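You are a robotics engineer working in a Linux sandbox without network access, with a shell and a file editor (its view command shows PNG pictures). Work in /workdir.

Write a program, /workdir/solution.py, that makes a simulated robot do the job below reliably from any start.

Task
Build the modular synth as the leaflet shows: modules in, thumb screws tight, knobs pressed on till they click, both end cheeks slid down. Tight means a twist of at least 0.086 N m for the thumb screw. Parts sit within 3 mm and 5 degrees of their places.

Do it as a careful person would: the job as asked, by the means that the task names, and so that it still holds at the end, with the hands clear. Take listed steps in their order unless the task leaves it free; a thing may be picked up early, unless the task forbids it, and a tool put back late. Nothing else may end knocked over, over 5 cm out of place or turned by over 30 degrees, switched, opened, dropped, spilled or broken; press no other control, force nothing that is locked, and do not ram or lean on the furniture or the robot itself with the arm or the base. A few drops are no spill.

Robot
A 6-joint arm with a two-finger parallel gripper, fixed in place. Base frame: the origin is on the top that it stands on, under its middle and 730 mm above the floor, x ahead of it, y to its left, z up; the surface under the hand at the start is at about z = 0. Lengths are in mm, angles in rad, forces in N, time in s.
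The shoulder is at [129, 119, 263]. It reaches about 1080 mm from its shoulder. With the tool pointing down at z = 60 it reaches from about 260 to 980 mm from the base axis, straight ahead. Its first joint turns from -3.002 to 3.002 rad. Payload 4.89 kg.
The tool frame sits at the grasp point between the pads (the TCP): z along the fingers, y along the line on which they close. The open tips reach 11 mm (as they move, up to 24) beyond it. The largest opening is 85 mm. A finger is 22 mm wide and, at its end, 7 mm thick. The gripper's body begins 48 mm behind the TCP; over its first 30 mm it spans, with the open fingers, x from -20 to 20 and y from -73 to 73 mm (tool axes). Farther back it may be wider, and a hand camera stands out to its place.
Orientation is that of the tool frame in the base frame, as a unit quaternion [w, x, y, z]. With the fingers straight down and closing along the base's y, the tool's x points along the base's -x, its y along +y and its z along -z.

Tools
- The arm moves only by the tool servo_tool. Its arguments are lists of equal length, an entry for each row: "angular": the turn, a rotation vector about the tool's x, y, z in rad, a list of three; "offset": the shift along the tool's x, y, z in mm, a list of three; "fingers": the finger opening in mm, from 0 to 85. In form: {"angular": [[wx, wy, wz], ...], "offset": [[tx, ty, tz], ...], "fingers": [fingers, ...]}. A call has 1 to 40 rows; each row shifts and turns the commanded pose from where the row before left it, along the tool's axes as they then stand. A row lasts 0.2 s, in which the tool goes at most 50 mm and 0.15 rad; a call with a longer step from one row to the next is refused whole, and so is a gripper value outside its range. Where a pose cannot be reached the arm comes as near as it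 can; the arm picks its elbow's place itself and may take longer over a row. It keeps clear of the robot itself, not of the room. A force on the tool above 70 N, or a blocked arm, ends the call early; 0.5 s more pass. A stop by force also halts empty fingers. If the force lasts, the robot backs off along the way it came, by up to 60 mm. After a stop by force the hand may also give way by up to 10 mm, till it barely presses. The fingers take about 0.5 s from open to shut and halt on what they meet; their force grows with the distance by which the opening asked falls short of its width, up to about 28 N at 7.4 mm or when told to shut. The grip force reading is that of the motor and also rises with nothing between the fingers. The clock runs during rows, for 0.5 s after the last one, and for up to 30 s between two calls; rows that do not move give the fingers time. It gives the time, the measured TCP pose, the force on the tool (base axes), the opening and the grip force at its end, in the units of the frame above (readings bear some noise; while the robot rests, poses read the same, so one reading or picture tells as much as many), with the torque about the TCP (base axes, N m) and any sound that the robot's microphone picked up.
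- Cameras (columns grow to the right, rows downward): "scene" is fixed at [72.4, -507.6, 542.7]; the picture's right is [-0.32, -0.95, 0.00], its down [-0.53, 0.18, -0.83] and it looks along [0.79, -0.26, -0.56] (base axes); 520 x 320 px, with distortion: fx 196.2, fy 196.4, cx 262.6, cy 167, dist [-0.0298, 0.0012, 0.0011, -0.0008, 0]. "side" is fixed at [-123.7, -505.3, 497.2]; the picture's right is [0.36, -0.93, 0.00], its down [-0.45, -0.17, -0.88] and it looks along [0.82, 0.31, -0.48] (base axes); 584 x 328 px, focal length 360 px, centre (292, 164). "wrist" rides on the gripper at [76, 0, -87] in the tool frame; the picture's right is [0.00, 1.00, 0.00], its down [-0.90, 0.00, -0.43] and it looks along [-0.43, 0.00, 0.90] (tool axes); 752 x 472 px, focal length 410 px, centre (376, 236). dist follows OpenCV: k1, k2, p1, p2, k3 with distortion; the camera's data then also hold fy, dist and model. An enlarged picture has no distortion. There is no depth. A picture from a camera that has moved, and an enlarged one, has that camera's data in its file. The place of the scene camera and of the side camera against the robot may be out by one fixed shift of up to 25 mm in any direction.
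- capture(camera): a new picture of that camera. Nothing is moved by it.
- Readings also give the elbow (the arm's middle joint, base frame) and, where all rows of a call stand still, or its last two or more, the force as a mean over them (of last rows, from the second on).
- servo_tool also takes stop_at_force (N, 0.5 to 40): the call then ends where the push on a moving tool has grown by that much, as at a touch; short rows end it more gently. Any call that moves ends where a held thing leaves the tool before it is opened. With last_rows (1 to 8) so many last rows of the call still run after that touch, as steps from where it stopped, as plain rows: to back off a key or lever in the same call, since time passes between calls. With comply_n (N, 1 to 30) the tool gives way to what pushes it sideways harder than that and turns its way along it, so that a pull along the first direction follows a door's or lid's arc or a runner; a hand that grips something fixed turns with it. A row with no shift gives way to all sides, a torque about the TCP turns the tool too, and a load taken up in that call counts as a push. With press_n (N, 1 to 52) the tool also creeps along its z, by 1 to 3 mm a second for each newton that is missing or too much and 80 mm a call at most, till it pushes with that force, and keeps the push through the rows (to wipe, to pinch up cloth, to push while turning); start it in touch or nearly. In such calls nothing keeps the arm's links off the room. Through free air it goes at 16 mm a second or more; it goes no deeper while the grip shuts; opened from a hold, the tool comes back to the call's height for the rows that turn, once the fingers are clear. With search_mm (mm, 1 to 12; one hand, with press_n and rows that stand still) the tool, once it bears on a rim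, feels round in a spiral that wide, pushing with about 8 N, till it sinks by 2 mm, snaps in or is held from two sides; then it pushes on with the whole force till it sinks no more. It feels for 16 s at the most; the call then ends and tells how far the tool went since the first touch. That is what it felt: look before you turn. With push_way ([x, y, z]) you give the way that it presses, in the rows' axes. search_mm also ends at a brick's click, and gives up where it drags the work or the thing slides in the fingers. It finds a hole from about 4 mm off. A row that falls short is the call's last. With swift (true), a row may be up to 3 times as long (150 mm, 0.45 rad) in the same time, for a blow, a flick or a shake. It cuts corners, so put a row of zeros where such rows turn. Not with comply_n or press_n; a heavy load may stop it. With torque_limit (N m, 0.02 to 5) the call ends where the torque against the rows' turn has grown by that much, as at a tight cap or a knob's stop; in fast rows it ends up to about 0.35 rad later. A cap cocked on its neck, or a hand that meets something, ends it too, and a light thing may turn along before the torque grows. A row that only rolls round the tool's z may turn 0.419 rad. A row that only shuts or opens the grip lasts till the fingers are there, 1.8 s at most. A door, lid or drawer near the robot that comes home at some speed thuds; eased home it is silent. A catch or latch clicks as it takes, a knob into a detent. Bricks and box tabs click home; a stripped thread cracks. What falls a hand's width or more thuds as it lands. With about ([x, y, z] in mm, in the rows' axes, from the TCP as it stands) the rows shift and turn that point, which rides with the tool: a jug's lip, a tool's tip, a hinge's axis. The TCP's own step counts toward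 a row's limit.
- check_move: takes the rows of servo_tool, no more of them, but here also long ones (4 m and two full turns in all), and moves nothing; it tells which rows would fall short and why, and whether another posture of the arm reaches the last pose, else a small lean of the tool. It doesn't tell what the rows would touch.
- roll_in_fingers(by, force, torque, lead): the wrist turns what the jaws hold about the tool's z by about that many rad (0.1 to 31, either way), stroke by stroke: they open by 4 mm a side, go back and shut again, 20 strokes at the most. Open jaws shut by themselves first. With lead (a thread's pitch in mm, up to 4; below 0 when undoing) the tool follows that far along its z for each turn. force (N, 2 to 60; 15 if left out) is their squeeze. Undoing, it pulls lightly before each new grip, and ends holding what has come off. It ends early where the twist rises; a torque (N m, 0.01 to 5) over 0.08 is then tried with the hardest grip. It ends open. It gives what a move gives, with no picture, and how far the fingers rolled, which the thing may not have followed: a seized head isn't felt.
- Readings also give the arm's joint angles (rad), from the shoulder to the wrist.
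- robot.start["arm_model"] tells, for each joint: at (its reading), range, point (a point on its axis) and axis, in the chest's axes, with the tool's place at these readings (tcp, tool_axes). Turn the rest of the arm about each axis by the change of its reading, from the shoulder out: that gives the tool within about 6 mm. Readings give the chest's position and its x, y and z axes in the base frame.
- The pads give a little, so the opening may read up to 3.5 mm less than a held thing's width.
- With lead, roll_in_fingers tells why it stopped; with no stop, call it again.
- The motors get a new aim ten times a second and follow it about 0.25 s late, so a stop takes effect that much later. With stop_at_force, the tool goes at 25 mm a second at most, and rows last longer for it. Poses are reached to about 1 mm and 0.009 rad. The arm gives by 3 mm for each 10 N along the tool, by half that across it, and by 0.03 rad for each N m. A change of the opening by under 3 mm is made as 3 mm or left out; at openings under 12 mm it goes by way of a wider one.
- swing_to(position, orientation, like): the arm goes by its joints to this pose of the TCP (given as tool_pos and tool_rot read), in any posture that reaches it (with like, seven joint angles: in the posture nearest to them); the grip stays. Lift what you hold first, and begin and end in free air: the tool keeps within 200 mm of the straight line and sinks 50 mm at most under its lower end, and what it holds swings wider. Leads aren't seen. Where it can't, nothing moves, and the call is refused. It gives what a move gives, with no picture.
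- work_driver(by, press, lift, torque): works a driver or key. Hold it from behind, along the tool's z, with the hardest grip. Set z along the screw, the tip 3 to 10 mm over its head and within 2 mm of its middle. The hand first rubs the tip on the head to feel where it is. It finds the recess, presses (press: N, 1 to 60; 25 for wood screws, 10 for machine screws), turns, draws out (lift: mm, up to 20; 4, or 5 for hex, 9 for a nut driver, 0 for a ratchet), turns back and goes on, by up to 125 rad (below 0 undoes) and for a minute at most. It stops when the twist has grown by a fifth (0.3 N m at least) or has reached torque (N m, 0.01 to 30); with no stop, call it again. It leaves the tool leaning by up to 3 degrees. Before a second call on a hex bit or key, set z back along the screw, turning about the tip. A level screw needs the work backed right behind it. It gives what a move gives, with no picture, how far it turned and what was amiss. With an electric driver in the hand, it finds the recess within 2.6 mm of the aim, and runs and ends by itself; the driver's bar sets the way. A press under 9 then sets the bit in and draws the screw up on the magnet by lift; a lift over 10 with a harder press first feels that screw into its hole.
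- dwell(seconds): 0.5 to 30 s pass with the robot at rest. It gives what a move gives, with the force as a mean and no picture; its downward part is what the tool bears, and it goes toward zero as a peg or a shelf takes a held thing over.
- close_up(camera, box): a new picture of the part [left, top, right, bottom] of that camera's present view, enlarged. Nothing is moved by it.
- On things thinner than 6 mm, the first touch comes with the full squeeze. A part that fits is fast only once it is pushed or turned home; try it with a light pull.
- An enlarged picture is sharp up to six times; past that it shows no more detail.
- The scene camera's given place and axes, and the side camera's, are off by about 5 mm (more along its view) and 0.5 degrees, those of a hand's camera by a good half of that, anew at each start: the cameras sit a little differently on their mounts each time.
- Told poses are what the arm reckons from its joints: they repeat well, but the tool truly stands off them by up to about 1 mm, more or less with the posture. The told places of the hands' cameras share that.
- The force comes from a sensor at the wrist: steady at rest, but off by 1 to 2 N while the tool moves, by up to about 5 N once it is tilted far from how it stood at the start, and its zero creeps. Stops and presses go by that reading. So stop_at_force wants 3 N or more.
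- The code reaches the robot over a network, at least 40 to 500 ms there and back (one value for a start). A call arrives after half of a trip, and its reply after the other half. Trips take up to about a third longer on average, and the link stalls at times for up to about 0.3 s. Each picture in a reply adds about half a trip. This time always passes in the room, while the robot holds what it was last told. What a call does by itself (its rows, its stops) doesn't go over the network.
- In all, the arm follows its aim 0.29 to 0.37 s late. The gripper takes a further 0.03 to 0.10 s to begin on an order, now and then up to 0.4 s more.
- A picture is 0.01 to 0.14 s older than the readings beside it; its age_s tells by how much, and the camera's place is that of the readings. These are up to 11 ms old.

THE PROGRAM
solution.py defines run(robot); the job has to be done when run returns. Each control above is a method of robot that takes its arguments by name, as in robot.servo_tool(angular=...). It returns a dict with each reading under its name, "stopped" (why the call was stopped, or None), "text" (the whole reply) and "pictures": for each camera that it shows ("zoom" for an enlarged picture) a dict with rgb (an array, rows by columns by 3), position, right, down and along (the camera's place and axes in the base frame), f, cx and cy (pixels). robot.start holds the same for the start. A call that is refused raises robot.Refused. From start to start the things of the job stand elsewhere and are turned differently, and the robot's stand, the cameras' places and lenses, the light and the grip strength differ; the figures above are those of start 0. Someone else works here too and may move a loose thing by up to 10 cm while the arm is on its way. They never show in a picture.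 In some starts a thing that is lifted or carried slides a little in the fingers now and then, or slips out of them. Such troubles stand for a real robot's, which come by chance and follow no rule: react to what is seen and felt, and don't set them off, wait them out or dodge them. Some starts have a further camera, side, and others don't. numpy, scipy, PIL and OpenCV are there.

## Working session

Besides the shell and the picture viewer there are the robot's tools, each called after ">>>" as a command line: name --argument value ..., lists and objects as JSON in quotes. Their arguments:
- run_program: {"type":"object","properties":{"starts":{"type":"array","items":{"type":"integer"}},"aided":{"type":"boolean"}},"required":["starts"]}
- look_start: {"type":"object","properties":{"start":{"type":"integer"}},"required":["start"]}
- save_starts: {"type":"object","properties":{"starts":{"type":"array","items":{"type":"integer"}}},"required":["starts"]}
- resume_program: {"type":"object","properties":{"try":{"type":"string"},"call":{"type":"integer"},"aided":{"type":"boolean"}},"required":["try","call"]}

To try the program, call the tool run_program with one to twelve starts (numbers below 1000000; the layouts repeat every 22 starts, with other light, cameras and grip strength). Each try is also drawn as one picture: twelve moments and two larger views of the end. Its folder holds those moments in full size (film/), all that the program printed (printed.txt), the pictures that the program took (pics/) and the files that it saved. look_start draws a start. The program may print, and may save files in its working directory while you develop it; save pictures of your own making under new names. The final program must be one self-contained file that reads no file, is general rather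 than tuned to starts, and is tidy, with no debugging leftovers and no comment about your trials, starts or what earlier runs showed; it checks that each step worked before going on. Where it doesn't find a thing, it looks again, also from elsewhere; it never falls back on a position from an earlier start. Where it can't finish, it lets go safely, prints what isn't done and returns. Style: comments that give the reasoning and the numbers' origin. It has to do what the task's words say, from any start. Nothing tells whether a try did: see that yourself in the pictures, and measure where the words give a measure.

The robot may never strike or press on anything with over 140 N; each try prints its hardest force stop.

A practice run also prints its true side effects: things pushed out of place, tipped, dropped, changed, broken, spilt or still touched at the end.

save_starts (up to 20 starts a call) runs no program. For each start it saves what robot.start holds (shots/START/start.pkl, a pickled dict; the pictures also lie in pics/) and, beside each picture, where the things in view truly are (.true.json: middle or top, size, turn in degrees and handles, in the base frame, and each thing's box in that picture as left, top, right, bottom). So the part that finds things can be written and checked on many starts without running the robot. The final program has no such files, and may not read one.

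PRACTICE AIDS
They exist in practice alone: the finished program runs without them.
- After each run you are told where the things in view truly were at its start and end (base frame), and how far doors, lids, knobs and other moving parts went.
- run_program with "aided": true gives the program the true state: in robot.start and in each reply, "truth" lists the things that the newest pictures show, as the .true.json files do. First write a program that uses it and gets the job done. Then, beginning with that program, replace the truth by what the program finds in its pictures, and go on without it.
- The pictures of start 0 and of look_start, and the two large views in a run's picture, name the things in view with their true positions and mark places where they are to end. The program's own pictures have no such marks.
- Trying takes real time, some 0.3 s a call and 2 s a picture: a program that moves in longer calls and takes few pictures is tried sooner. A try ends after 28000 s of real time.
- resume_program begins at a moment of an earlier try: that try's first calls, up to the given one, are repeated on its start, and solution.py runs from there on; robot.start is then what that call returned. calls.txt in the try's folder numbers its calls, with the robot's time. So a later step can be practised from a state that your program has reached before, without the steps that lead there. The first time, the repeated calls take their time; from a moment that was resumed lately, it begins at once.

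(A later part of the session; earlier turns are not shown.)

View /workdir/v/a.png

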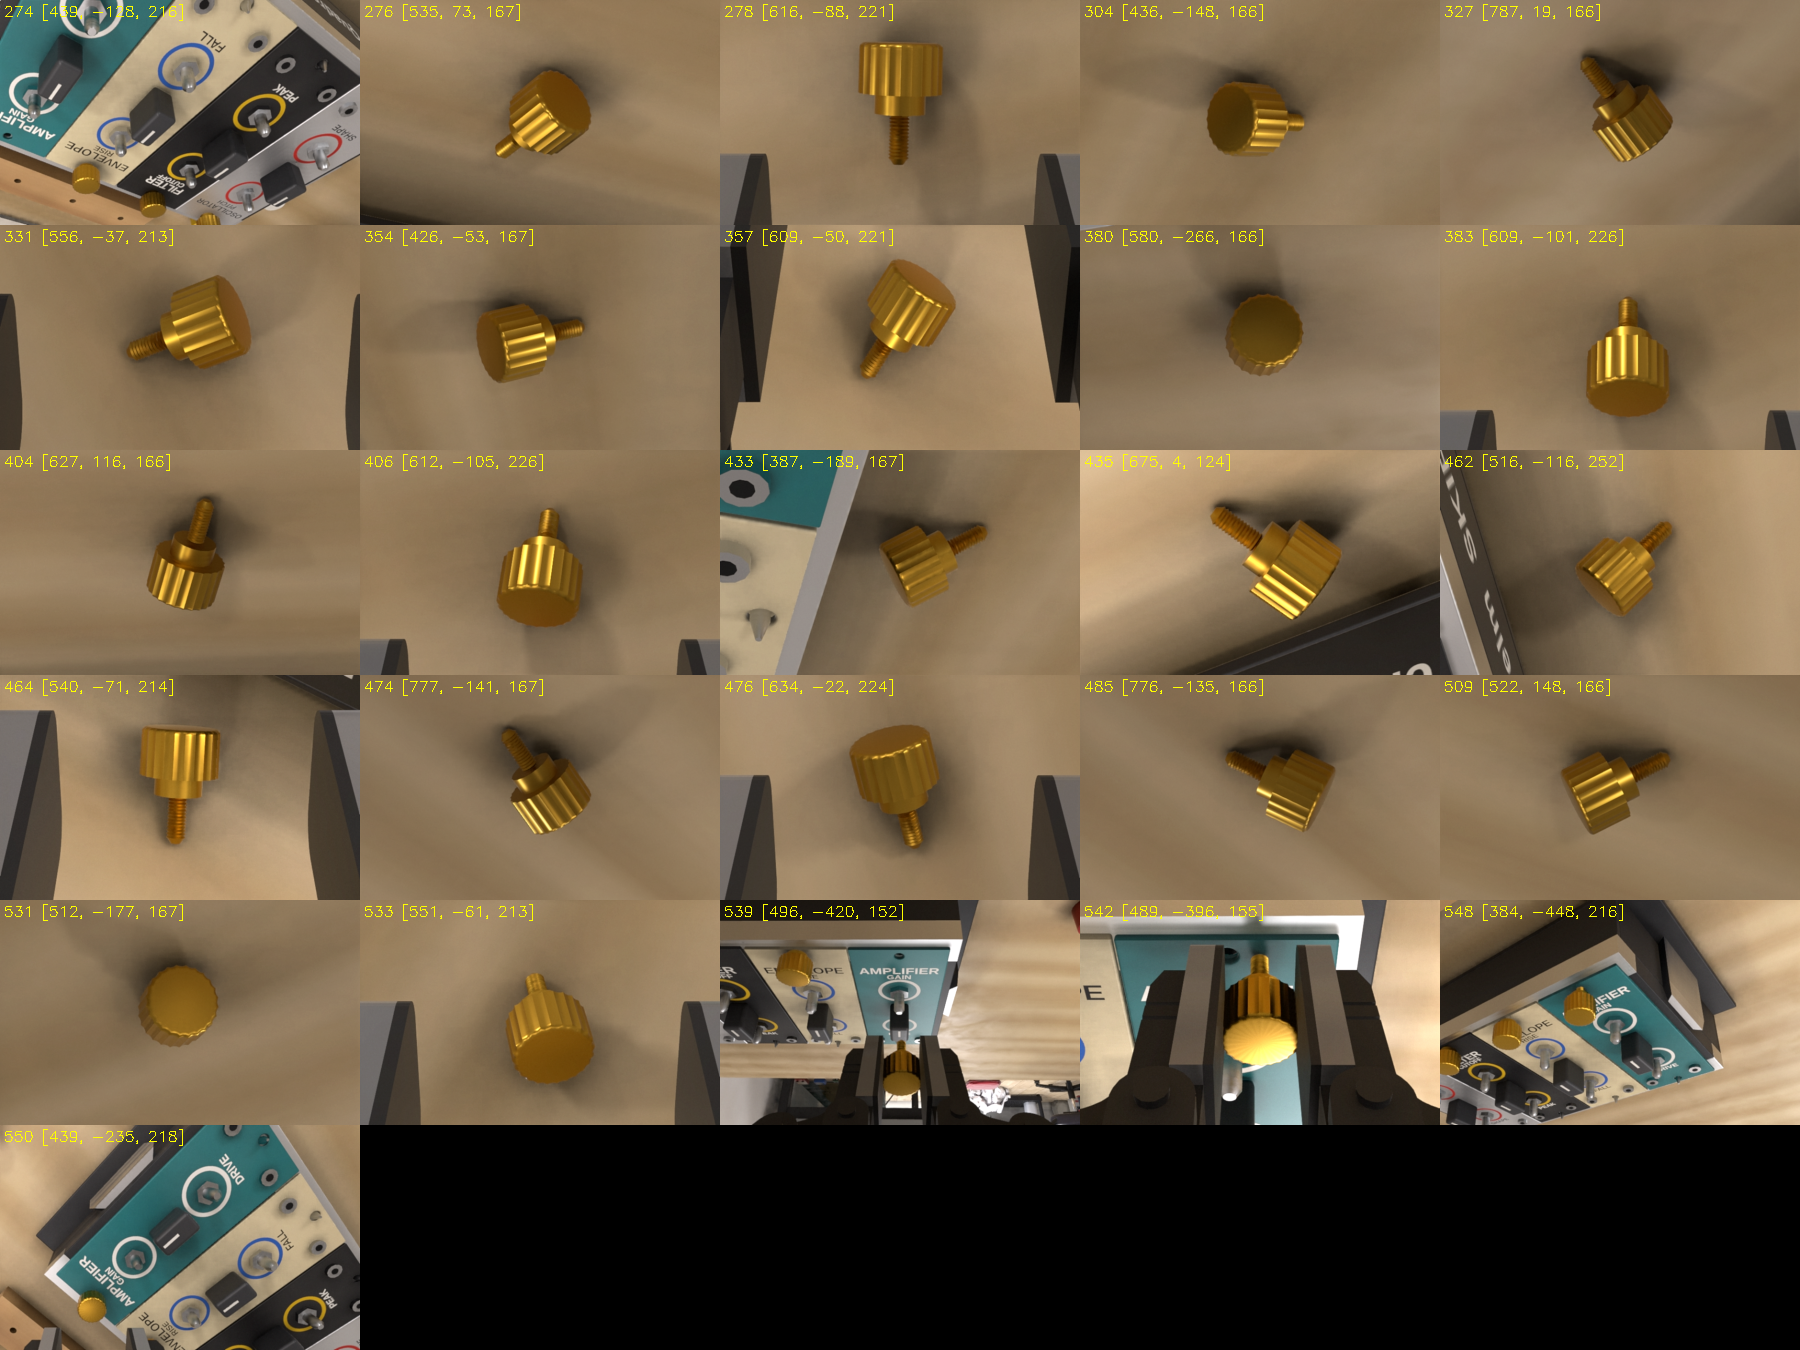

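```bash
cd /workdir; grep -H "screw.*TRUE" runs/0[23]*/log.txt | grep -v "held\|aim\|carried" | ./py -c "
import sys,re,collections
c=collections.Counter(); odd=collections.defaultdict(list)
for l in sys.stdin:
    m=re.search(r'TRUE \[([-\d.]+), ([-\d.]+), ([-\d.]+)\] yaw ([-\d.]+) tilt (\S+)',l)
    if not m: continue
    z=float(m[3]); 
    if z<16:
        c[z,m[5]]+=1
        if z not in (8,12): odd[l.split(':')[0]].append((z,m[5]))
print(c); print(dict(odd))
"; cat dev_tail.py | head -120; cat build.py
```

```text
Counter({(8.0, '91'): 683, (12.0, '180'): 46, (6.0, '65'): 5, (10.0, '104'): 1})
{'runs/023_start6/log.txt': [(6.0, '65')], 'runs/029_start61/log.txt': [(6.0, '65')], 'runs/030_start74/log.txt': [(6.0, '65')], 'runs/030_start78/log.txt': [(10.0, '104')], 'runs/031_start89/log.txt': [(6.0, '65')], 'runs/032_start95/log.txt': [(6.0, '65')]}


# ======================= DEV HARNESS (not in the final program) =======================
import pickle, io, base64, time, traceback, zlib
np.set_printoptions(precision=1, suppress=True, linewidth=200)
_SH = dict(SKIFF=SKIFF, MODULE=MODULE, CHEEK=CHEEK, SCREW=SCREW, KNOB=KNOB, STRIP=STRIP, LEAFLET=LEAFLET, **{f'sk{i}': skiff_with(i) for i in range(5)})
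_D = dict(calls=0, pics=0, depth=0, t=0., events=[], truth=None, b=None)
_F = open('log.txt', 'w')
def _log(*a): print(f"{_D['calls']:4d} p{_D['pics']:<3d} {_D['t']:6.0f} " + ' ' * _D['depth'], *a, file=_F, flush=True)
def _enc(o):
    b = _D['b']
    if isinstance(o, Thing): return ('T', o.name, next((k for k, v in _SH.items() if v is o.shape), None), o.frame)
    if isinstance(o, Seat): return ('S', b.seats.index(o))
    if isinstance(o, Picture): return ('P', o.index, o.tool, o.opening_, [_enc(t) for t in o.blinds[1:]])
    if isinstance(o, (list, tuple)): return [_enc(x) for x in o]
    return o
def _dec(o, b):
    if isinstance(o, tuple) and o[0] == 'T': return Thing(o[1], _SH.get(o[2], SKIFF), o[3])
    if isinstance(o, tuple) and o[0] == 'S': return b.seats[o[1]]
    if isinstance(o, list): return [_dec(x, b) for x in o]
    return o
def _snap(b):
    w = b.world
    return dict(lens=dict(b.arm.lens.__dict__), held=_enc(b.arm.held), held_width=b.arm.held_width, opening=b.arm.opening, surveys=b.surveys, finished=_enc(b.finished), cam=b.arm.camera_in_tool, focal=b.arm.optics,
                room=w.room and {k: _enc(v) for k, v in w.room.__dict__.items()}, offsets=[(_enc(k), v) for k, v in w.offsets.items()], kin=dict(w.kinematics.__dict__),
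                world={k: _enc(getattr(w, k)) for k in ('skiff', 'strip', 'loose', 'filled')})
def _restore(b, s):
    w = b.world; b.arm.lens.__dict__.update(s['lens']); b.arm.held = _dec(s['held'], b); b.arm.held_width = s['held_width']; b.arm.opening = s['opening']; b.surveys = s['surveys']; b.is_calibrated = b.has_skiff = True; b.finished = _dec(s['finished'], b)
    b.arm.camera_in_tool = s['cam']; b.arm.optics = s['focal']; w.kinematics.__dict__.update(s['kin'])
    if s['room']: w.room = Room.__new__(Room); w.room.__dict__.update({k: _dec(v, b) for k, v in s['room'].items()})
    for k, v in s['offsets']: w.offsets[_dec(k, b)] = v
    for k, v in s['world'].items(): setattr(w, k, _dec(v, b))
def _say(o):
    if isinstance(o, Thing):
        f = o.frame; return f"<{o.name} {o.middle} yaw {yaw_of(f) / DEG:.1f} z{np.round(f[:3, 2], 2).tolist()}>" if abs(f[2, 2]) < .9999 else f"<{o.name} {o.middle} yaw {yaw_of(f) / DEG:.1f}>"
    if isinstance(o, Seat): return o.label
    if isinstance(o, tuple) and len(o) == 2: return str(o)
    if isinstance(o, Grasp): return f"grasp(tilt {np.arccos(min(1, -o.tool[2, 2])) / DEG:.0f} w{o.width} o{o.opening} askew {o.askew})"
    if isinstance(o, (float, np.floating)): return f"{o:.2f}"
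    if isinstance(o, (bool, int, str)) or o is None: return str(o)
    return '.'
_TR = {}; _REAL = collections.Counter()
def _odd(T):
    for t in T or []:
        k = (t['name'], tuple(np.round(np.array(t['centre']) / 6)))
        tl = t.get('tilt') or 0
        if k not in _TR and (8 < tl if 'screw' not in t['name'] else 8 < tl < 80 or tl > 100): _log('ODD', t['name'], t['centre'], t['yaw'], tl)
        _TR[k] = 1
class _Proxy:
    def __init__(s, r): s._r = r; s.start = r.start; s.Refused = r.Refused
    def __getattr__(s, n):
        def f(**k):
            w0 = time.time(); r = getattr(s._r, n)(**k); _REAL[n] += time.time() - w0; _D['calls'] += 1; _D['t'] = r.get('t', _D['t'])
            if r.get('pictures'): _D['pics'] += 1; _D['truth'] = r.get('truth'); _odd(r.get('truth'))
            else:
                extra = [l for l in r['text'].splitlines() if l.startswith(('heard', 'fingers rolled', 'out of reach'))]
                _log(f"~{n[:5]} n{len(k.get('fingers', []))} f{k.get('stop_at_force', '')} -> {r['tool_pos']} w{r['gripper_width']} F{r['force']}", (r['stopped'] or '')[:70], *extra)
            return r
        return f
_pinit = Picture.__init__
def _pi(s, data, lens, tool, opening, *a): _pinit(s, data, lens, tool, opening, *a); s.index = _D['pics']; s.opening_ = opening
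Picture.__init__ = _pi
def _wrap(cls, name):
    f = getattr(cls, name)
    def g(s, *a, **k):
        if name in ('build', 'insert', 'finish', 'take') and _D['b']:
            open(f"state_{_D['calls']:04d}_{name}.pkl", 'wb').write(zlib.compress(pickle.dumps(_snap(_D['b'])))) if name == 'build' else None
        _log(name, *map(_say, a)); _D['depth'] += 1; t0 = time.process_time()
        try:
            r = f(s, *a, **k)
            if name == 'survey':
                _log('lens', s.arm.lens.error[:3, 3], 'skiff', _say(s.world.skiff), 'far', s.world.room.far, 'leaflet', s.world.room.leaflet.frame[:2, 3]); _log('loose', ' '.join(f"{p.name}{np.round(p.middle[:2]).astype(int).tolist()}{'s%d' % p.stage if p.stage else ''}" for p in s.world.loose))
            if name == 'measure_held': _log('held', s.arm.held.frame[:3, 3], np.round(s.arm.held.frame[:3, 2], 3).tolist(), _say(s.arm.carried), _true(s.arm.carried))
            if name == 'refit': _log('skiff', _say(s.world.skiff), 'seat', _say(s.world.seated(a[0])))
            if name == 'measure_hole': _log('hole', r)
            if name in ('thread', 'lower'): _log('->', r, 'height', f"{(inverse(s.world.seated(a[0]).frame) @ s.arm.carried.frame)[2, 3]:.1f}")
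            if name == 'inspect': _log('->', r, _say(a[0]), _true(a[0]))
            if name == 'measure_seated': _log('->', _say(r), _true(s.world.seated(a[0])))
            return r
        except Trouble as e:
            if not hasattr(e, 'seen'): e.seen = 1; _log('!!!', type(e).__name__, e)
            raise
        finally: _D['depth'] -= 1
    setattr(cls, name, g)
def _true(th):
    T = [t for t in _D['truth'] or [] if th.name in t['name']]
    if not T: return ''
    t = min(T, key=lambda t: np.linalg.norm(np.array(t['centre']) - th.middle)); return f"TRUE {t['centre']} yaw {t['yaw']} tilt {t.get('tilt')}"
for _n in _WRAP:
    if hasattr(Builder, _n): _wrap(Builder, _n)
def _spy(name):
    f = globals()[name]
    def g(thing, pictures, others):
        r = f(thing, pictures, others); who = traceback.extract_stack(limit=2)[0].name
        if hasattr(Builder, who) and 1:
            _log(f"{name} {r:.2f} in {who}"); _D['events'].append((who, name, r, _enc(thing), _enc(pictures), _enc(others), dict(pictures[0].lens.__dict__)))
        return r
    globals()[name] = g
_spy('support'); _spy('merit')
_bo = best_of
def best_of(guesses, pictures, others, *a, **k):
    r = _bo(guesses, pictures, others, *a, **k)
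    if len(pictures) < 4: _log(f"best_of {r[0]:.2f} {r[1].name}"); _D['events'].append(('inspect', 'merit', r[0], _enc(r[1]), _enc(pictures), _enc(others), dict(pictures[0].lens.__dict__)))
    return r
_fh = fit_held
def fit_held(thing, picture, pads):
    r = _fh(thing, picture, pads); _log(f"fit_held {r[0]:.2f} moved {distance(r[1].frame, thing.frame):.1f} {np.linalg.norm(turn_between(r[1].frame, thing.frame)) / DEG:.1f}deg"); _D['events'].append(('held', 'support', r[0], _enc(r[1]), _enc([picture]), [], dict(picture.lens.__dict__))); return r
_ee = either_end
def either_end(part, pictures, others):
    r = _ee(part, pictures, others); _log(f"either_end {r[0]:.2f} {_say(r[1])} stage {r[1].stage}"); _D['events'].append(('either', 'merit', r[0], _enc(r[1]), _enc(pictures), _enc(others), dict(pictures[0].lens.__dict__))); return r
_binit = Builder.__init__
def _bi(s, robot):
    if _STATE:
        st = pickle.loads(zlib.decompress(base64.b64decode(_STATE))); robot.start = dict(robot.start, **pickle.loads(base64.b64decode(_START)))
    _binit(s, robot); _D['b'] = s
    if _STATE: _restore(s, st)
    if _ONLY: s.seats[:] = s.seats[:_ONLY]
Builder.__init__ = _bi
_build = Builder.build
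def _b2(s, seat, *a):
"""build.py [final | only=N | state=path]"""
import sys,glob,base64,pickle,re
src=''.join(open(f).read() for f in sorted(glob.glob('/workdir/src/*.py')))
a=dict(x.split('=') if '=' in x else (x,1) for x in sys.argv[1:])
if 'final' not in a:
    st=start=None
    if 'state' in a:
        st=base64.b64encode(open(a['state'],'rb').read()).decode()
        s=pickle.load(open('/workdir/shots/0/start.pkl','rb')); w=dict(s['pictures']['wrist']); import numpy as np; w['rgb']=w['rgb'][:2,:2]
        start=base64.b64encode(pickle.dumps(dict(arm_model=s['arm_model'],pictures={'wrist':w}))).decode()
    names=[n for n in re.findall(r'    def (\w+)\(',src[src.index('class Builder'):]) if n not in ('__init__','travel','aim','pictures_from','look_at','look_from_both_sides','candidates','at','review','work','find_view')]
    src+=f"\n_STATE={st!r}\n_START={start!r}\n_ONLY={int(a.get('only',0))}\n_WRAP={names!r}\n"+open('/workdir/dev_tail.py').read()
open('/workdir/solution.py','w').write(src); compile(src,'s','exec')
```

```bash
cd /workdir && ls runs/034_start212/pics | grep png | tr '\n' ' ' | cut -c1-2400; grep -n roll_in runs/034_start212/calls.txt; cat dv.py
```

```text
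000_scene.png 000_side.png 000_wrist.png 003_wrist.png 006_wrist.png 008_wrist.png 010_wrist.png 013_wrist.png 015_wrist.png 018_wrist.png 020_wrist.png 022_wrist.png 025_wrist.png 028_zoom.png 030_zoom.png 033_zoom.png 035_zoom.png 038_zoom.png 041_zoom.png 043_zoom.png 050_zoom.png 052_zoom.png 056_zoom.png 061_zoom.png 063_zoom.png 066_zoom.png 072_zoom.png 075_zoom.png 079_zoom.png 083_zoom.png 086_zoom.png 089_zoom.png 100_zoom.png 102_zoom.png 108_zoom.png 110_zoom.png 114_zoom.png 119_zoom.png 121_zoom.png 124_zoom.png 130_zoom.png 132_zoom.png 135_zoom.png 140_zoom.png 142_zoom.png 145_zoom.png 157_zoom.png 159_zoom.png 165_zoom.png 168_zoom.png 175_zoom.png 177_zoom.png 187_zoom.png 189_zoom.png 191_zoom.png 197_zoom.png 200_zoom.png 206_zoom.png 208_zoom.png 218_zoom.png 220_zoom.png 222_zoom.png 227_zoom.png 230_zoom.png 236_zoom.png 243_zoom.png 249_zoom.png 255_zoom.png 257_zoom.png 266_zoom.png 268_zoom.png 270_zoom.png 280_zoom.png 282_zoom.png 285_wrist.png 287_wrist.png 289_wrist.png 291_wrist.png 293_wrist.png 295_wrist.png 297_wrist.png 299_wrist.png 301_wrist.png 303_wrist.png 306_zoom.png 308_zoom.png 315_wrist.png 317_wrist.png 319_wrist.png 321_wrist.png 323_wrist.png 325_wrist.png 327_wrist.png 329_wrist.png 331_wrist.png 334_zoom.png 336_zoom.png 345_zoom.png 347_zoom.png 352_zoom.png 356_zoom.png 362_zoom.png 368_zoom.png 374_zoom.png 380_zoom.png 382_zoom.png 391_zoom.png 393_zoom.png 395_zoom.png 400_zoom.png 402_zoom.png 405_zoom.png 409_zoom.png 415_zoom.png 417_zoom.png 420_zoom.png 427_wrist.png 429_wrist.png 431_wrist.png 433_wrist.png 435_wrist.png 437_wrist.png 439_wrist.png 441_wrist.png 443_wrist.png 445_wrist.png 447_zoom.png 449_zoom.png 451_zoom.png 461_zoom.png 463_zoom.png 465_zoom.png 474_zoom.png 476_zoom.png 482_zoom.png 484_zoom.png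 487_zoom.png 491_zoom.png 497_zoom.png 499_zoom.png 501_zoom.png 506_zoom.png 508_zoom.png 511_zoom.png 515_zoom.png 521_zoom.png 523_zoom.png 526_zoom.png 531_zoom.png 533_zoom.png 536_zoom.png 540_zoom.png 546_zoom.png 548_zoom.png 550_zoom.png 555_zoom.png 557_zoom.png 560_zoom.png 564_zoom.png 571_zoom.png 573_zoom.png 575_zoom.png 580_zoom.png 582_zoom.png 585_zoom.png 589_zoom.png 595_zoom.png 597_zoom.png 599_zoom.png 604_zoom.png 606_zoom.png 610_zoom.png 614_zoom.png 620_zoom.png 622_zoom.png 624_zoom.png 629_zoom.png 631_zoom.png 634_zoom.png 638_zoom.png 644_zoom.png 646_zo
148:148 404.9 s roll_in_fingers
149:149 465.3 s roll_in_fingers
150:150 498.0 s roll_in_fingers
175:175 607.3 s roll_in_fingers
176:176 667.7 s roll_in_fingers
177:177 701.2 s roll_in_fingers
220:220 836.1 s roll_in_fingers
221:221 905.0 s roll_in_fingers
222:222 927.4 s roll_in_fingers
339:339 1244.6 s roll_in_fingers
340:340 1303.8 s roll_in_fingers
341:341 1336.4 s roll_in_fingers
import glob,pickle,time,sys
exec(''.join(open(f).read() for f in sorted(glob.glob('/workdir/src/*.py'))))
np.set_printoptions(precision=2,suppress=True,linewidth=200)
def load(s):
    m,tr,log=pickle.load(open(f'/workdir/data/log{s}.pkl','rb')); mount=Lens(); seen=[]
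    for l in log:
        if l['name'][0]!='g':
            l['P']=Picture(l['pic'],mount,l['tool'],l['w']); l['P'].rgb=l['pic']['rgb']
    for l in log[:8]:
        for t in l['truth']:
            if true_thing(t) and not any(t['name']==o['name'] and t['centre']==o['centre'] for o in seen): seen.append(t)
    return mount,log,seen
def true_thing(t):
    n=t['name']; x,y,z=t['centre']; yaw=t['yaw']*DEG
    if 'skiff' in n: return Thing('skiff',SKIFF,flat(x,y,yaw))
    if 'module' in n: return Thing(n.split()[0],MODULE,flat(x,y,yaw,26. if z>45 else 0))
    if 'cheek' in n: return Thing('cheek',CHEEK,flat(x,y,yaw))
    if 'knob' in n: return Thing(n,KNOB,flat(x,y,0,0 if z<12 else z-8.5))
    if 'screw' in n: return Thing('screw',SCREW,flat(x,y,0,z-12) if z>12 else flat(x,y,yaw,8)@turn(np.pi/2*Y)@shift(-12*Z))
def overlay(P,things,others=(),k=2,crop=True):
    im=cv2.resize(P.rgb[...,::-1].copy(),None,fx=k,fy=k,interpolation=cv2.INTER_CUBIC); allp=[]
    for th in things:
        tr=Trace(th,P,others,1.)
        if not len(tr.points): continue
        pl,w=tr.nearest(np.zeros(len(tr.points)),2*tr.noise)
        for p,ww in zip(P.project(tr.points)-.5,w):
            q=(p+.5)*k-.5; allp.append(q); cv2.circle(im,(int(q[0]*16),int(q[1]*16)),20,(0,255,0) if ww>.4 else (255,0,255),-1,cv2.LINE_AA,4)
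    if crop and allp:
        a=np.maximum(np.min(allp,0)-25,0).astype(int); b=(np.max(allp,0)+25).astype(int); im=im[a[1]:b[1],a[0]:b[0]]
    return im
def sheet(ims,n,w,h,out='/workdir/v/a.png'):
    M=np.zeros((h*((len(ims)+n-1)//n),w*n,3),np.uint8)
    for i,im in enumerate(ims):
        s=min(w/im.shape[1],h/im.shape[0]); im=cv2.resize(im,(max(1,int(im.shape[1]*s)),max(1,int(im.shape[0]*s))),interpolation=cv2.INTER_AREA)
        M[i//n*h:i//n*h+im.shape[0],i%n*w:i%n*w+im.shape[1]]=im
    cv2.imwrite(out,M)
def err(m): return np.r_[m.error[:3,3],Rotation.from_matrix(m.error[:3,:3]).as_rotvec()/DEG]
import json,os
SHP=dict(SKIFF=SKIFF, MODULE=MODULE, CHEEK=CHEEK, SCREW=SCREW, KNOB=KNOB, STRIP=STRIP, LEAFLET=LEAFLET, **{f'sk{i}': skiff_with(i) for i in range(5)})
class Run:
    def __init__(s,d):
        s.d=d if '/' in d else 'runs/'+d; s.files=[f for f in sorted(glob.glob(s.d+'/pics/*.png'),key=lambda f:int(os.path.basename(f).split('_')[0])) if not os.path.basename(f).startswith('000_')]
        s.ev=pickle.load(open(s.d+'/events.pkl','rb')); s.lens=Lens()
        import re; n=int(re.findall(r'^ *\d+ p(\d+)',open(s.d+'/log.txt').read(),re.M)[-1]); s.files=s.files[max(len(s.files)-n,0):]
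    def dec(s,o):
        if isinstance(o,tuple) and o[0]=='T': return Thing(o[1],SHP.get(o[2]),o[3])
        if isinstance(o,tuple) and o[0]=='P':
            f=s.files[o[1]-1]; j=json.load(open(f[:-3]+'json')); j['rgb']=cv2.imread(f)[...,::-1].copy()
            P=Picture(j,s.lens,o[2],o[3],*s.dec(o[4])); P.rgb=j['rgb']; P.index=o[1]; return P
        if isinstance(o,list): return [s.dec(x) for x in o]
        return o
    def events(s,who=None,name=None,pics=None):
        for w,kind,r,th,P,O,lens in s.ev:
            if (who and w not in who) or (name and not any(n in th[1] for n in name.split(','))) or (pics and P[-1][1] not in pics): continue
            s.lens.__dict__.update(lens); yield w,r,s.dec(th),s.dec(P),s.dec(O)
def label(im,t,h=300):
    im=cv2.resize(im,None,fx=h/im.shape[0],fy=h/im.shape[0],interpolation=cv2.INTER_AREA) if im.shape[0]>h else im.copy()
    cv2.putText(im,t,(3,16),0,.5,(0,0,0),3); cv2.putText(im,t,(3,16),0,.5,(255,255,255),1); return im
```

```bash
cd /workdir && for r in 032_start95 031_start89 030_start74 029_start61 023_start6; do echo == $r; n=$(grep -n "TRUE.*tilt 65" runs/$r/log.txt | head -1 | cut -d: -f1); sed -n "$((n-45)),$((n+40))p" runs/$r/log.txt | grep -v 'best_of\|~servo n1[0-9] f ->\|~servo n[0-9] f -> .* w85' | cut -c1-190 | tail -42 | head -34; done
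```

```text
== 032_start95
 361 p119   1399     support 0.60 in inspect
 361 p119   1399     -> True <screw [ 478.3 -137.9    7.9] yaw -139.1 z[-0.76, -0.65, 0.0]> TRUE [479.0, -139.0, 6.0] yaw -91.0 tilt 65
 361 p119   1399    take <screw [ 478.3 -137.9    7.9] yaw -139.1 z[-0.76, -0.65, 0.0]> grasp(tilt 54 w16 o32 askew False)
 362 p119   1406     ~servo n23 f -> [463.7, -151.2, 109.2] w32.0 F[0.5, 1.2, -0.5] 
 363 p120   1406     merit 0.42 in take
 364 p120   1411     ~servo n19 f4.0 -> [461.7, -145.9, 23.7] w32.0 F[1.1, -0.4, 0.8] 
 365 p120   1413     ~servo n3 f -> [461.7, -145.9, 23.8] w15.6 F[1.5, 0.0, 0.8] 
 366 p120   1416     ~servo n9 f -> [461.6, -145.9, 107.0] w15.6 F[-0.1, 0.4, -0.1] 
 366 p120   1416   insert thumb screw of the amplifier
 367 p120   1425    ~servo n39 f -> [596.7, -337.8, 126.5] w15.6 F[-0.8, 1.7, -0.9] 
 367 p120   1425    measure_skiff thumb screw of the amplifier
 368 p121   1425     ODD thumb screw [597.0, -321.0, 107.0] 134.0 25
 368 p121   1425     measure_held .
 368 p121   1425      fit_held 0.82 moved 5.7 22.6deg
 368 p121   1425      held [ 0.2  0.1 37.1] [-0.232, 0.005, -0.973] <screw [ 596.5 -320.8  107.3] yaw 89.7 z[-0.0, -0.38, 0.92]> TRUE [597.0, -321.0, 107.0] yaw 134.0 tilt 25
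 368 p121   1425     refit thumb screw of the amplifier .
 368 p121   1425      support 0.78 in refit
 368 p121   1425      skiff <skiff [ 673.4 -262.9   26.5] yaw 179.9> seat <screw [ 596.4 -321.6   56.5] yaw 179.9>
 368 p121   1425    thread thumb screw of the amplifier .
 369 p121   1428     ~servo n5 f8.0 -> [589.7, -330.1, 96.3] w15.6 F[-0.4, 0.7, -0.6] 
 370 p121   1430     ~servo n10 f4.0 -> [589.9, -330.2, 90.2] w15.6 F[-1.1, 0.3, 0.5] stopped in row 8: the force on the tool changed by as much as was aske
 370 p121   1430     measure_hole thumb screw of the amplifier
 371 p122   1430      measure_held .
 371 p122   1430       fit_held 0.81 moved 0.6 0.2deg
 371 p122   1430       held [ 0.4  0.7 37. ] [-0.234, 0.009, -0.972] <screw [ 589.  -322.1   66. ] yaw 89.6> TRUE [590.0, -322.0, 66.0] yaw 131.0 tilt 2
 371 p122   1430      hole [ 2.2  0.1 -0.6]
 372 p122   1433     ~servo n5 f -> [599.7, -329.4, 93.3] w15.6 F[-0.6, 0.2, -0.5] 
 373 p122   1435     ~servo n7 f6.0 -> [599.5, -329.8, 90.3] w15.6 F[-0.2, 0.3, 0.6] stopped in row 6: the force on the tool changed by as much as was aske
 374 p122   1436     ~servo n3 f -> [599.5, -329.7, 94.7] w15.6 F[-0.7, 0.1, -1.0] 
 374 p122   1436     -> False height 13.9
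 374 p122   1436    thread thumb screw of the amplifier .
 375 p122   1438     ~servo n2 f8.0 -> [590.8, -328.9, 95.7] w15.6 F[-0.6, 0.2, -0.6] 
 376 p122   1440     ~servo n10 f4.0 -> [590.5, -329.7, 90.3] w15.6 F[-0.6, 0.7, 0.8] stopped in row 7: the force on the tool changed by as much as was aske
 376 p122   1440     measure_hole thumb screw of the amplifier
== 031_start89
 286 p92    1172      ~servo n24 f -> [505.7, -269.4, 115.8] w0.0 F[1.5, 2.9, 2.0] stopped in row 16: the held thing left the tool; the commanded pose is heard: thud
 286 p92    1172      !!! Lost the screw left the fingers
 286 p92    1172   withdraw
 287 p92    1176    ~servo n15 f12.0 -> [505.7, -269.3, 186.0] w0.0 F[1.4, 2.7, 1.8] 
 287 p92    1176   survey
 289 p93    1179    ODD thumb screw [489.0, -125.0, 6.0] -87.0 65
 307 p102   1203    support 0.74 in survey
 307 p102   1203    lens [ 0.1  3.1 -0.1] skiff <skiff [ 699.3 -130.1   26.1] yaw 22.6> far 1142.0 leaflet [ 710.1 -496.9]
 307 p102   1203    loose cheek[394, -546] cheek[953, -428] white knob[876, -343] yellow knob[740, -364] red knob[508, -144] yellow knob[585, -462] blue knob[845, -399] blue knob[521, -380] 
 307 p102   1203   fetch thumb screw of the amplifier
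 307 p102   1203    inspect <screw [ 493.5 -124.    11.9] yaw 180.0>
 309 p103   1228     support 0.55 in inspect
 309 p103   1228     -> True <screw [ 485.  -125.2    7.9] yaw 3.5 z[1.0, 0.06, 0.0]> TRUE [489.0, -125.0, 6.0] yaw -87.0 tilt 65
 309 p103   1228    bring_nearer <screw [ 485.  -125.2    7.9] yaw 3.5 z[1.0, 0.06, 0.0]>
 309 p103   1228     take <screw [ 485.  -125.2    7.9] yaw 3.5 z[1.0, 0.06, 0.0]> grasp(tilt 54 w24 o40 askew True)
 310 p103   1241      ~servo n40 f -> [481.1, -92.0, 85.9] w40.0 F[1.2, 0.2, 0.9] 
 311 p103   1243      ~servo n7 f -> [471.6, -78.4, 99.5] w40.0 F[1.8, -0.2, 0.8] 
 312 p104   1243      merit 0.41 in take
 313 p104   1248      ~servo n19 f4.0 -> [486.0, -116.1, 24.5] w40.0 F[1.2, 0.1, 0.6] 
 314 p104   1250      ~servo n3 f -> [486.2, -116.0, 26.3] w17.6 F[1.9, -0.5, 6.8] 
 315 p104   1252      ~servo n8 f -> [485.5, -115.1, 105.0] w17.6 F[1.0, -0.1, -0.3] 
 315 p104   1252     put_down .
 316 p104   1261      ~servo n40 f -> [500.7, -265.2, 77.0] w17.6 F[0.2, -0.7, 1.3] 
 317 p104   1262      ~servo n2 f -> [500.6, -265.5, 56.9] w17.6 F[1.1, -0.5, 1.3] 
 318 p104   1266      ~servo n18 f4.0 -> [501.0, -265.5, 28.0] w17.6 F[0.5, -0.8, 1.8] stopped in row 17: the force on the tool changed by as much as was ask
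 318 p104   1266      let_go
 319 p104   1268       ~servo n3 f -> [501.0, -265.5, 28.0] w25.6 F[0.4, -0.8, 1.1] 
 320 p104   1270       ~servo n7 f -> [500.7, -265.4, 97.5] w25.6 F[0.4, -0.3, 0.9] 
 320 p104   1270    inspect <screw [ 501.6 -265.2    7.9] yaw 107.5 z[-0.3, 0.95, 0.0]>
 322 p105   1273     support 0.77 in inspect
 322 p105   1273     -> True <screw [ 499.9 -267.9    7.9] yaw 83.1 z[0.12, 0.99, 0.0]> TRUE [501.0, -267.0, 8.0] yaw -6.0 tilt 91
 322 p105   1273    take <screw [ 499.9 -267.9    7.9] yaw 83.1 z[0.12, 0.99, 0.0]> grasp(tilt 54 w16 o32 askew False)
 323 p105   1284     ~servo n40 f -> [502.7, -247.4, 112.7] w32.0 F[1.8, 0.5, -0.1] 
 324 p105   1285     ~servo n2 f -> [502.5, -247.9, 108.9] w32.0 F[1.9, 0.4, 0.4] 
== 030_start74
 221 p77     715     merit 0.65 in measure_seated
 221 p77     715     -> 3.47 TRUE [636.0, -343.0, 60.0] yaw -62.0 tilt 0
 221 p77     715    tighten thumb screw of the filter 3.47
 221 p77     715     hand_over . 28.00 45 .
 222 p77     720     measure_skiff thumb screw of the filter
 223 p78     720      refit thumb screw of the filter .
 223 p78     720       support 0.70 in refit
 223 p78     720       skiff <skiff [ 611.4 -283.9   25.2] yaw 179.9> seat <screw [ 637.3 -342.9   55.2] yaw -179.9>
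 224 p78     725     ~servo n13 f4.0 -> [637.5, -343.1, 84.0] w28.0 F[-0.7, 0.7, 0.4] 
 225 p78     787     ~roll_ n0 f -> [635.8, -342.3, 82.0] w24.4 F[-0.9, 0.5, -0.1]  fingers rolled: 18.326
 226 p78     856     ~roll_ n0 f -> [636.2, -342.6, 78.7] w24.0 F[-0.7, 0.9, -0.5]  fingers rolled: 18.85
 227 p78     877     ~roll_ n0 f -> [636.2, -342.7, 78.2] w23.2 F[-0.6, 1.0, -0.2] the twist at the wrist rose to the torque asked for fingers rolled: 0.681
 228 p78     879     ~servo n5 f -> [635.9, -342.9, 138.0] w23.2 F[-0.3, 0.5, -0.3] 
 228 p78     879    measure_seated thumb screw of the filter
 230 p79     881     refit thumb screw of the filter .
 230 p79     881      support 0.75 in refit
 230 p79     881      skiff <skiff [ 612.3 -283.6   25.2] yaw 179.9> seat <screw [ 638.  -342.6   55.2] yaw 180.0>
 230 p79     881     merit 0.60 in measure_seated
 230 p79     881     -> -0.68 TRUE [636.0, -343.0, 56.0] yaw -83.0 tilt 0
 230 p79     881  build thumb screw of the envelope
 230 p79     881   fetch thumb screw of the envelope
 230 p79     881    inspect <screw [ 387.7 -279.5   11.9] yaw 180.0>
 232 p80     885     -> True <screw [ 391.3 -276.1    7.9] yaw -137.1 z[-0.73, -0.68, 0.0]> TRUE [387.0, -285.0, 6.0] yaw 35.0 tilt 65
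 232 p80     885    bring_nearer <screw [ 391.3 -276.1    7.9] yaw -137.1 z[-0.73, -0.68, 0.0]>
 232 p80     885     take <screw [ 391.3 -276.1    7.9] yaw -137.1 z[-0.73, -0.68, 0.0]> grasp(tilt 54 w24 o40 askew False)
 233 p80     892      ~servo n22 f -> [424.3, -312.0, 99.6] w40.8 F[1.8, 1.3, 2.3] 
 234 p81     892      merit 0.24 in take
 235 p81     898      ~servo n19 f4.0 -> [399.2, -287.4, 23.7] w40.8 F[2.2, 1.1, 2.2] 
 236 p81     900      ~servo n3 f -> [399.3, -287.5, 23.8] w18.0 F[2.1, 1.0, 3.2] 
 236 p81     900      back_out grasp(tilt 54 w24 o40 askew False) the fingers closed to 18 mm on the screw, not 24
 237 p81     901       ~servo n3 f -> [399.3, -287.5, 23.8] w39.6 F[1.9, 1.3, 2.1] 
 238 p81     904       ~servo n6 f -> [424.1, -311.8, 99.8] w39.6 F[1.4, 1.5, 1.9] 
 238 p81     904       !!! Lost the fingers closed to 18 mm on the screw, not 24
 238 p81     904   withdraw
== 029_start61
 313 p94    1011     -> True <screw [ 744.1 -183.8    7.9] yaw 121.4 z[-0.52, 0.85, 0.0]> TRUE [743.0, -185.0, 8.0] yaw 35.0 tilt 91
 313 p94    1011    take <screw [ 744.1 -183.8    7.9] yaw 121.4 z[-0.52, 0.85, 0.0]> grasp(tilt 45 w16 o32 askew False)
 314 p94    1018     ~servo n24 f -> [717.9, -140.2, 104.2] w32.5 F[1.2, -0.3, 0.2] 
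 315 p95    1018     merit 0.65 in take
 316 p95    1022     ~servo n19 f4.0 -> [735.0, -168.3, 30.8] w32.5 F[0.6, -0.2, 0.4] 
 317 p95    1024     ~servo n3 f -> [736.2, -168.8, 33.5] w15.6 F[0.6, -0.5, -0.2] stopped in row 2: the arm was blocked (forearm on something outside); 
 317 p95    1024     !!! Blocked a move was stopped: stopped in row 2: the arm was blocked (forearm on something outside); the commanded pose is now the measured one
 317 p95    1024   withdraw
 318 p95    1028    ~servo n15 f12.0 -> [736.3, -168.6, 103.8] w15.6 F[1.0, 0.4, -0.6] 
 318 p95    1028   survey
 338 p105   1056    support 0.57 in survey
 338 p105   1056    lens [ 1.  -3.  -2.5] skiff <skiff [ 552.6 -199.3   26.5] yaw 90.1> far 994.0 leaflet [ 595.4 -479.9]
 338 p105   1056    loose red knob[264, -349] cheek[762, -334] yellow knob[732, -415] cheek[315, -413] white knob[245, -461] blue knob[207, -518] yellow knob[329, -345] red knob[830, -102] b
 338 p105   1056   fetch thumb screw of the envelope
 338 p105   1056    inspect <screw [ 401.2 -190.8    7.9] yaw -163.7 z[-0.96, -0.28, 0.0]>
 340 p106   1076     -> True <screw [ 403.1 -190.7    7.9] yaw -170.5 z[-0.99, -0.16, 0.0]> TRUE [402.0, -192.0, 6.0] yaw -100.0 tilt 65
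 340 p106   1076    bring_nearer <screw [ 403.1 -190.7    7.9] yaw -170.5 z[-0.99, -0.16, 0.0]>
 340 p106   1076     take <screw [ 403.1 -190.7    7.9] yaw -170.5 z[-0.99, -0.16, 0.0]> grasp(tilt 12 w16 o32 askew False)
 342 p107   1082      merit 0.35 in take
 343 p107   1086      ~servo n19 f4.0 -> [396.8, -191.2, 26.3] w32.0 F[0.8, -0.6, -0.9] 
 344 p107   1088      ~servo n3 f -> [396.9, -191.2, 26.4] w15.6 F[0.4, -0.7, -0.7] 
 345 p107   1091      ~servo n9 f -> [396.8, -191.0, 109.8] w15.6 F[1.0, -0.1, -2.1] 
 345 p107   1091     put_down .
 346 p107   1096      ~servo n22 f -> [339.9, -201.1, 57.6] w15.6 F[0.1, 0.0, -0.6] 
 347 p107   1100      ~servo n18 f4.0 -> [339.8, -200.7, 26.5] w15.6 F[-0.1, -0.3, 0.1] stopped in row 18: the force on the tool passed its limit at 70 N (the
 347 p107   1100      let_go
 348 p107   1102       ~servo n3 f -> [339.8, -200.6, 26.5] w24.4 F[-0.2, -0.1, -0.6] 
 349 p107   1104       ~servo n7 f -> [339.7, -200.1, 96.4] w24.4 F[-0.3, -0.3, -1.5] 
 349 p107   1104    inspect <screw [ 337.2 -204.7    7.9] yaw 59.5 z[0.51, 0.86, 0.0]>
 351 p108   1108     -> True <screw [ 337.8 -201.9    7.9] yaw 69.2 z[0.36, 0.93, 0.0]> TRUE [337.0, -203.0, 8.0] yaw 162.0 tilt 91
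 351 p108   1108    take <screw [ 337.8 -201.9    7.9] yaw 69.2 z[0.36, 0.93, 0.0]> grasp(tilt 54 w16 o32 askew False)
 353 p109   1114     merit 0.68 in take
 354 p109   1119     ~servo n19 f4.0 -> [343.5, -183.7, 24.1] w32.5 F[1.7, -0.4, -0.6] 
 355 p109   1121     ~servo n3 f -> [343.5, -183.7, 24.1] w16.1 F[1.7, -0.3, -0.5] 
== 023_start6
 350 p109   1311  build thumb screw of the amplifier
 350 p109   1311   fetch thumb screw of the amplifier
 350 p109   1311    inspect <screw [561.8 -78.6   7.9] yaw 23.6 z[0.92, 0.4, 0.0]>
 352 p110   1314     -> True <screw [562.8 -78.2   7.9] yaw 20.4 z[0.94, 0.35, 0.0]> TRUE [563.0, -79.0, 6.0] yaw -17.0 tilt 65
 352 p110   1314    take <screw [562.8 -78.2   7.9] yaw 20.4 z[0.94, 0.35, 0.0]> grasp(tilt 54 w16 o32 askew False)
 354 p111   1318     merit 0.41 in take
 355 p111   1323     ~servo n19 f4.0 -> [581.7, -70.7, 24.9] w32.1 F[-0.6, -0.5, 2.8] 
 356 p111   1325     ~servo n3 f -> [581.7, -70.7, 24.7] w15.6 F[-0.7, -0.3, 3.0] 
 357 p111   1327     ~servo n9 f -> [580.7, -71.4, 107.4] w15.6 F[-0.8, -0.7, 2.6] 
 357 p111   1327   insert thumb screw of the amplifier
 358 p111   1332    measure_skiff thumb screw of the amplifier
 359 p112   1332     ODD thumb screw [465.0, -343.0, 106.0] 66.0 25
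 359 p112   1332     measure_held .
 359 p112   1332      fit_held 0.81 moved 8.8 22.8deg
 359 p112   1332      held [-1.1 -0.8 40.7] [-0.229, -0.001, -0.973] <screw [ 466.  -340.6  104.7] yaw 91.2 z[0.0, -0.38, 0.92]> TRUE [465.0, -343.0, 106.0] yaw 66.0 tilt 25
 359 p112   1332     refit thumb screw of the amplifier .
 359 p112   1332      support 0.74 in refit
 359 p112   1332      skiff <skiff [ 540.6 -284.2   26.2] yaw -178.9> seat <screw [ 464.6 -344.8   56.2] yaw -178.9>
 359 p112   1332    thread thumb screw of the amplifier (0, 0)
 360 p112   1335     ~servo n5 f8.0 -> [456.8, -355.2, 99.1] w15.6 F[0.6, -0.1, -0.3] 
 361 p112   1337     ~servo n7 f4.0 -> [456.7, -355.3, 93.5] w15.6 F[1.0, -1.0, 1.0] stopped in row 6: the force on the tool changed by as much as was aske
 361 p112   1337     measure_hole thumb screw of the amplifier
 362 p113   1337      measure_held .
 362 p113   1337       fit_held 0.77 moved 1.6 1.0deg
 362 p113   1337       held [ 0.3 -0.9 41.5] [-0.246, -0.004, -0.969] <screw [ 457.5 -345.9   64.9] yaw 91.0 z[0.0, 0.02, 1.0]> TRUE [457.0, -347.0, 66.0] yaw 66.0 tilt 2
 362 p113   1337      hole [ 2.2  0.7 -1.3]
 363 p113   1339     ~servo n5 f -> [466.1, -353.4, 96.2] w15.6 F[0.4, -1.3, -0.1] 
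 364 p113   1341     ~servo n7 f6.0 -> [466.1, -353.8, 93.4] w15.6 F[1.2, -0.8, 1.1] stopped in row 5: the force on the tool changed by as much as was aske
 365 p113   1342     ~servo n3 f -> [466.0, -353.4, 98.1] w15.6 F[0.1, -0.7, 0.1] 
 365 p113   1342     -> False height 13.5
 365 p113   1342    thread thumb screw of the amplifier (0, 0)
 366 p113   1344     ~servo n2 f8.0 -> [456.5, -354.6, 99.5] w15.6 F[1.0, -0.5, 0.4] 
 367 p113   1346     ~servo n7 f4.0 -> [456.5, -354.9, 93.4] w15.6 F[1.0, -0.8, 0.4] stopped in row 7: the force on the tool changed by as much as was aske
 367 p113   1346     measure_hole thumb screw of the amplifier
```

```bash
cd /workdir && for r in 032_start95 023_start6; do echo == $r; n=$(grep -n "TRUE.*tilt 65" runs/$r/log.txt | head -1 | cut -d: -f1); sed -n "$n,$((n+160))p" runs/$r/log.txt | grep 'hole \[\|-> \(True\|False\) height\|held \[\|!!!\|build' | cut -c1-170 | head -24; done; cat st3.py; cat ed.py
```

```text
== 032_start95
 368 p121   1425      held [ 0.2  0.1 37.1] [-0.232, 0.005, -0.973] <screw [ 596.5 -320.8  107.3] yaw 89.7 z[-0.0, -0.38, 0.92]> TRUE [597.0, -321.0, 107.0] yaw 134.0 til
 371 p122   1430       held [ 0.4  0.7 37. ] [-0.234, 0.009, -0.972] <screw [ 589.  -322.1   66. ] yaw 89.6> TRUE [590.0, -322.0, 66.0] yaw 131.0 tilt 2
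 371 p122   1430      hole [ 2.2  0.1 -0.6]
 374 p122   1436     -> False height 13.9
 377 p123   1440       held [-0.3  0.9 37.9] [-0.232, 0.012, -0.973] <screw [ 589.2 -320.4   65.5] yaw 89.7> TRUE [590.0, -321.0, 66.0] yaw 131.0 tilt 3
 377 p123   1440      hole [ 0.   0.6 -1.1]
 379 p123   1444     -> True height 3.0
 392 p126   1623  build rear red knob
 401 p129   1642      held [-2.3 -0.9 30. ] [0.1, 0.003, -0.995] <red knob [ 748.  -289.6  115.9] yaw -60.4> TRUE [749.0, -289.0, 117.0] yaw 41.0 tilt 1
 403 p130   1645       held [-2.2 -0.7 29.9] [0.1, 0.006, -0.995] <red knob [ 750.7 -288.6   83.1] yaw -60.3> TRUE [751.0, -288.0, 84.0] yaw 41.0 tilt 0
 406 p131   1650      held [-2.1 -0.8 30.1] [0.101, 0.007, -0.995] <red knob [ 750.5 -288.5   70.5] yaw -60.3> TRUE [751.0, -288.0, 71.0] yaw 41.0 tilt 0
 406 p131   1650     -> True height 4.0
 416 p133   1671  build front red knob
== 023_start6
 359 p112   1332      held [-1.1 -0.8 40.7] [-0.229, -0.001, -0.973] <screw [ 466.  -340.6  104.7] yaw 91.2 z[0.0, -0.38, 0.92]> TRUE [465.0, -343.0, 106.0] yaw 66.0 tilt
 362 p113   1337       held [ 0.3 -0.9 41.5] [-0.246, -0.004, -0.969] <screw [ 457.5 -345.9   64.9] yaw 91.0 z[0.0, 0.02, 1.0]> TRUE [457.0, -347.0, 66.0] yaw 66.0 tilt 2
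 362 p113   1337      hole [ 2.2  0.7 -1.3]
 365 p113   1342     -> False height 13.5
 368 p114   1346       held [ 0.3 -0.7 41.3] [-0.248, -0.007, -0.969] <screw [ 457.3 -345.    65.2] yaw 91.0> TRUE [456.0, -346.0, 66.0] yaw 66.0 tilt 3
 368 p114   1346      hole [-0.1 -1.1 -1. ]
 371 p114   1352     -> False height 14.3
 374 p115   1356       held [ 0.6 -0.5 41.3] [-0.25, -0.01, -0.968] <screw [ 457.3 -345.1   65.3] yaw 91.1> TRUE [456.0, -346.0, 66.0] yaw 66.0 tilt 0
 374 p115   1356      hole [ 0.2  0.  -0.9]
 376 p115   1360     -> True height 3.2
 389 p118   1532  build rear red knob
 398 p121   1551      held [-1.3  0.9 30.4] [-0.002, -0.005, -1.0] <red knob [ 617.7 -309.1  116.3] yaw -58.6> TRUE [617.0, -308.0, 118.0] yaw -110.0 tilt 0
 400 p122   1554       held [-1.3  0.9 30.4] [-0.004, -0.007, -1.0] <red knob [ 616.8 -308.7   83.4] yaw -58.6> TRUE [616.0, -308.0, 85.0] yaw -110.0 tilt 0
 403 p123   1559      held [-0.9  0.6 30.2] [-0.004, -0.01, -1.0] <red knob [ 616.9 -309.3   71.5] yaw -58.5> TRUE [616.0, -309.0, 73.0] yaw -110.0 tilt 1
 403 p123   1559     -> True height 5.3
 413 p125   1579  build front red knob
import re,sys,glob,numpy as np
rows=[]
for d in sys.argv[1:]:
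    L=open(d+'/log.txt').read().splitlines()
    for i,l in enumerate(L):
        if re.search(r' thread thumb',l):
            j=i+1; sv=[]; res=None
            while j<len(L):
                m=re.search(r'~servo n\d+ f([\d.]*) -> \[([^\]]*)\] w[\d.]+ F\[([^\]]*)\] ?(.*)',L[j])
                if m: sv.append((m[1],np.array(eval(m[2])),np.array(eval(m[3])),m[4]))
                if '-> True' in L[j] or '-> False' in L[j]: res='True' in L[j]; break
                if '!!!' in L[j]: break
                j+=1
            a=[s for s in sv if s[0]=='4.0']; b=[s for s in sv if s[0]=='6.0']; c=[s for s in sv if s[0]=='']
            if res is None or not a or not b: continue
            rows.append((a[0][1][2]-b[0][1][2],bool(b[0][3]),b[0][2][2]-c[0][2][2],np.hypot(*(b[0][2]-c[0][2])[:2]),res,d[-11:],L[i].split()[0]))
rows.sort()
for r in rows:
    if r[0]>1: print(f"{r[0]:.1f} touch={int(r[1])} dFz {r[2]:.1f} lat {r[3]:.1f} {r[4]} {r[5]} {r[6]}")
print(len(rows),sum(r[0]<=1 for r in rows))
def sub(f,a,b,n=1):
    f='/workdir/src/'+f; s=open(f).read(); assert a in s,(f,a); open(f,'w').write(s.replace(a,b,n))
def cut(f,a,b,new):
    f='/workdir/src/'+f; s=open(f).read(); i=s.index(a); j=s.index(b,i) if b else len(s); open(f,'w').write(s[:i]+new+s[j:])
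G,SH,FI,SU,PL,AR,JO='10_geometry.py','20_shapes.py','30_fit.py','40_survey.py','50_plan.py','60_arm.py','70_job.py'
```

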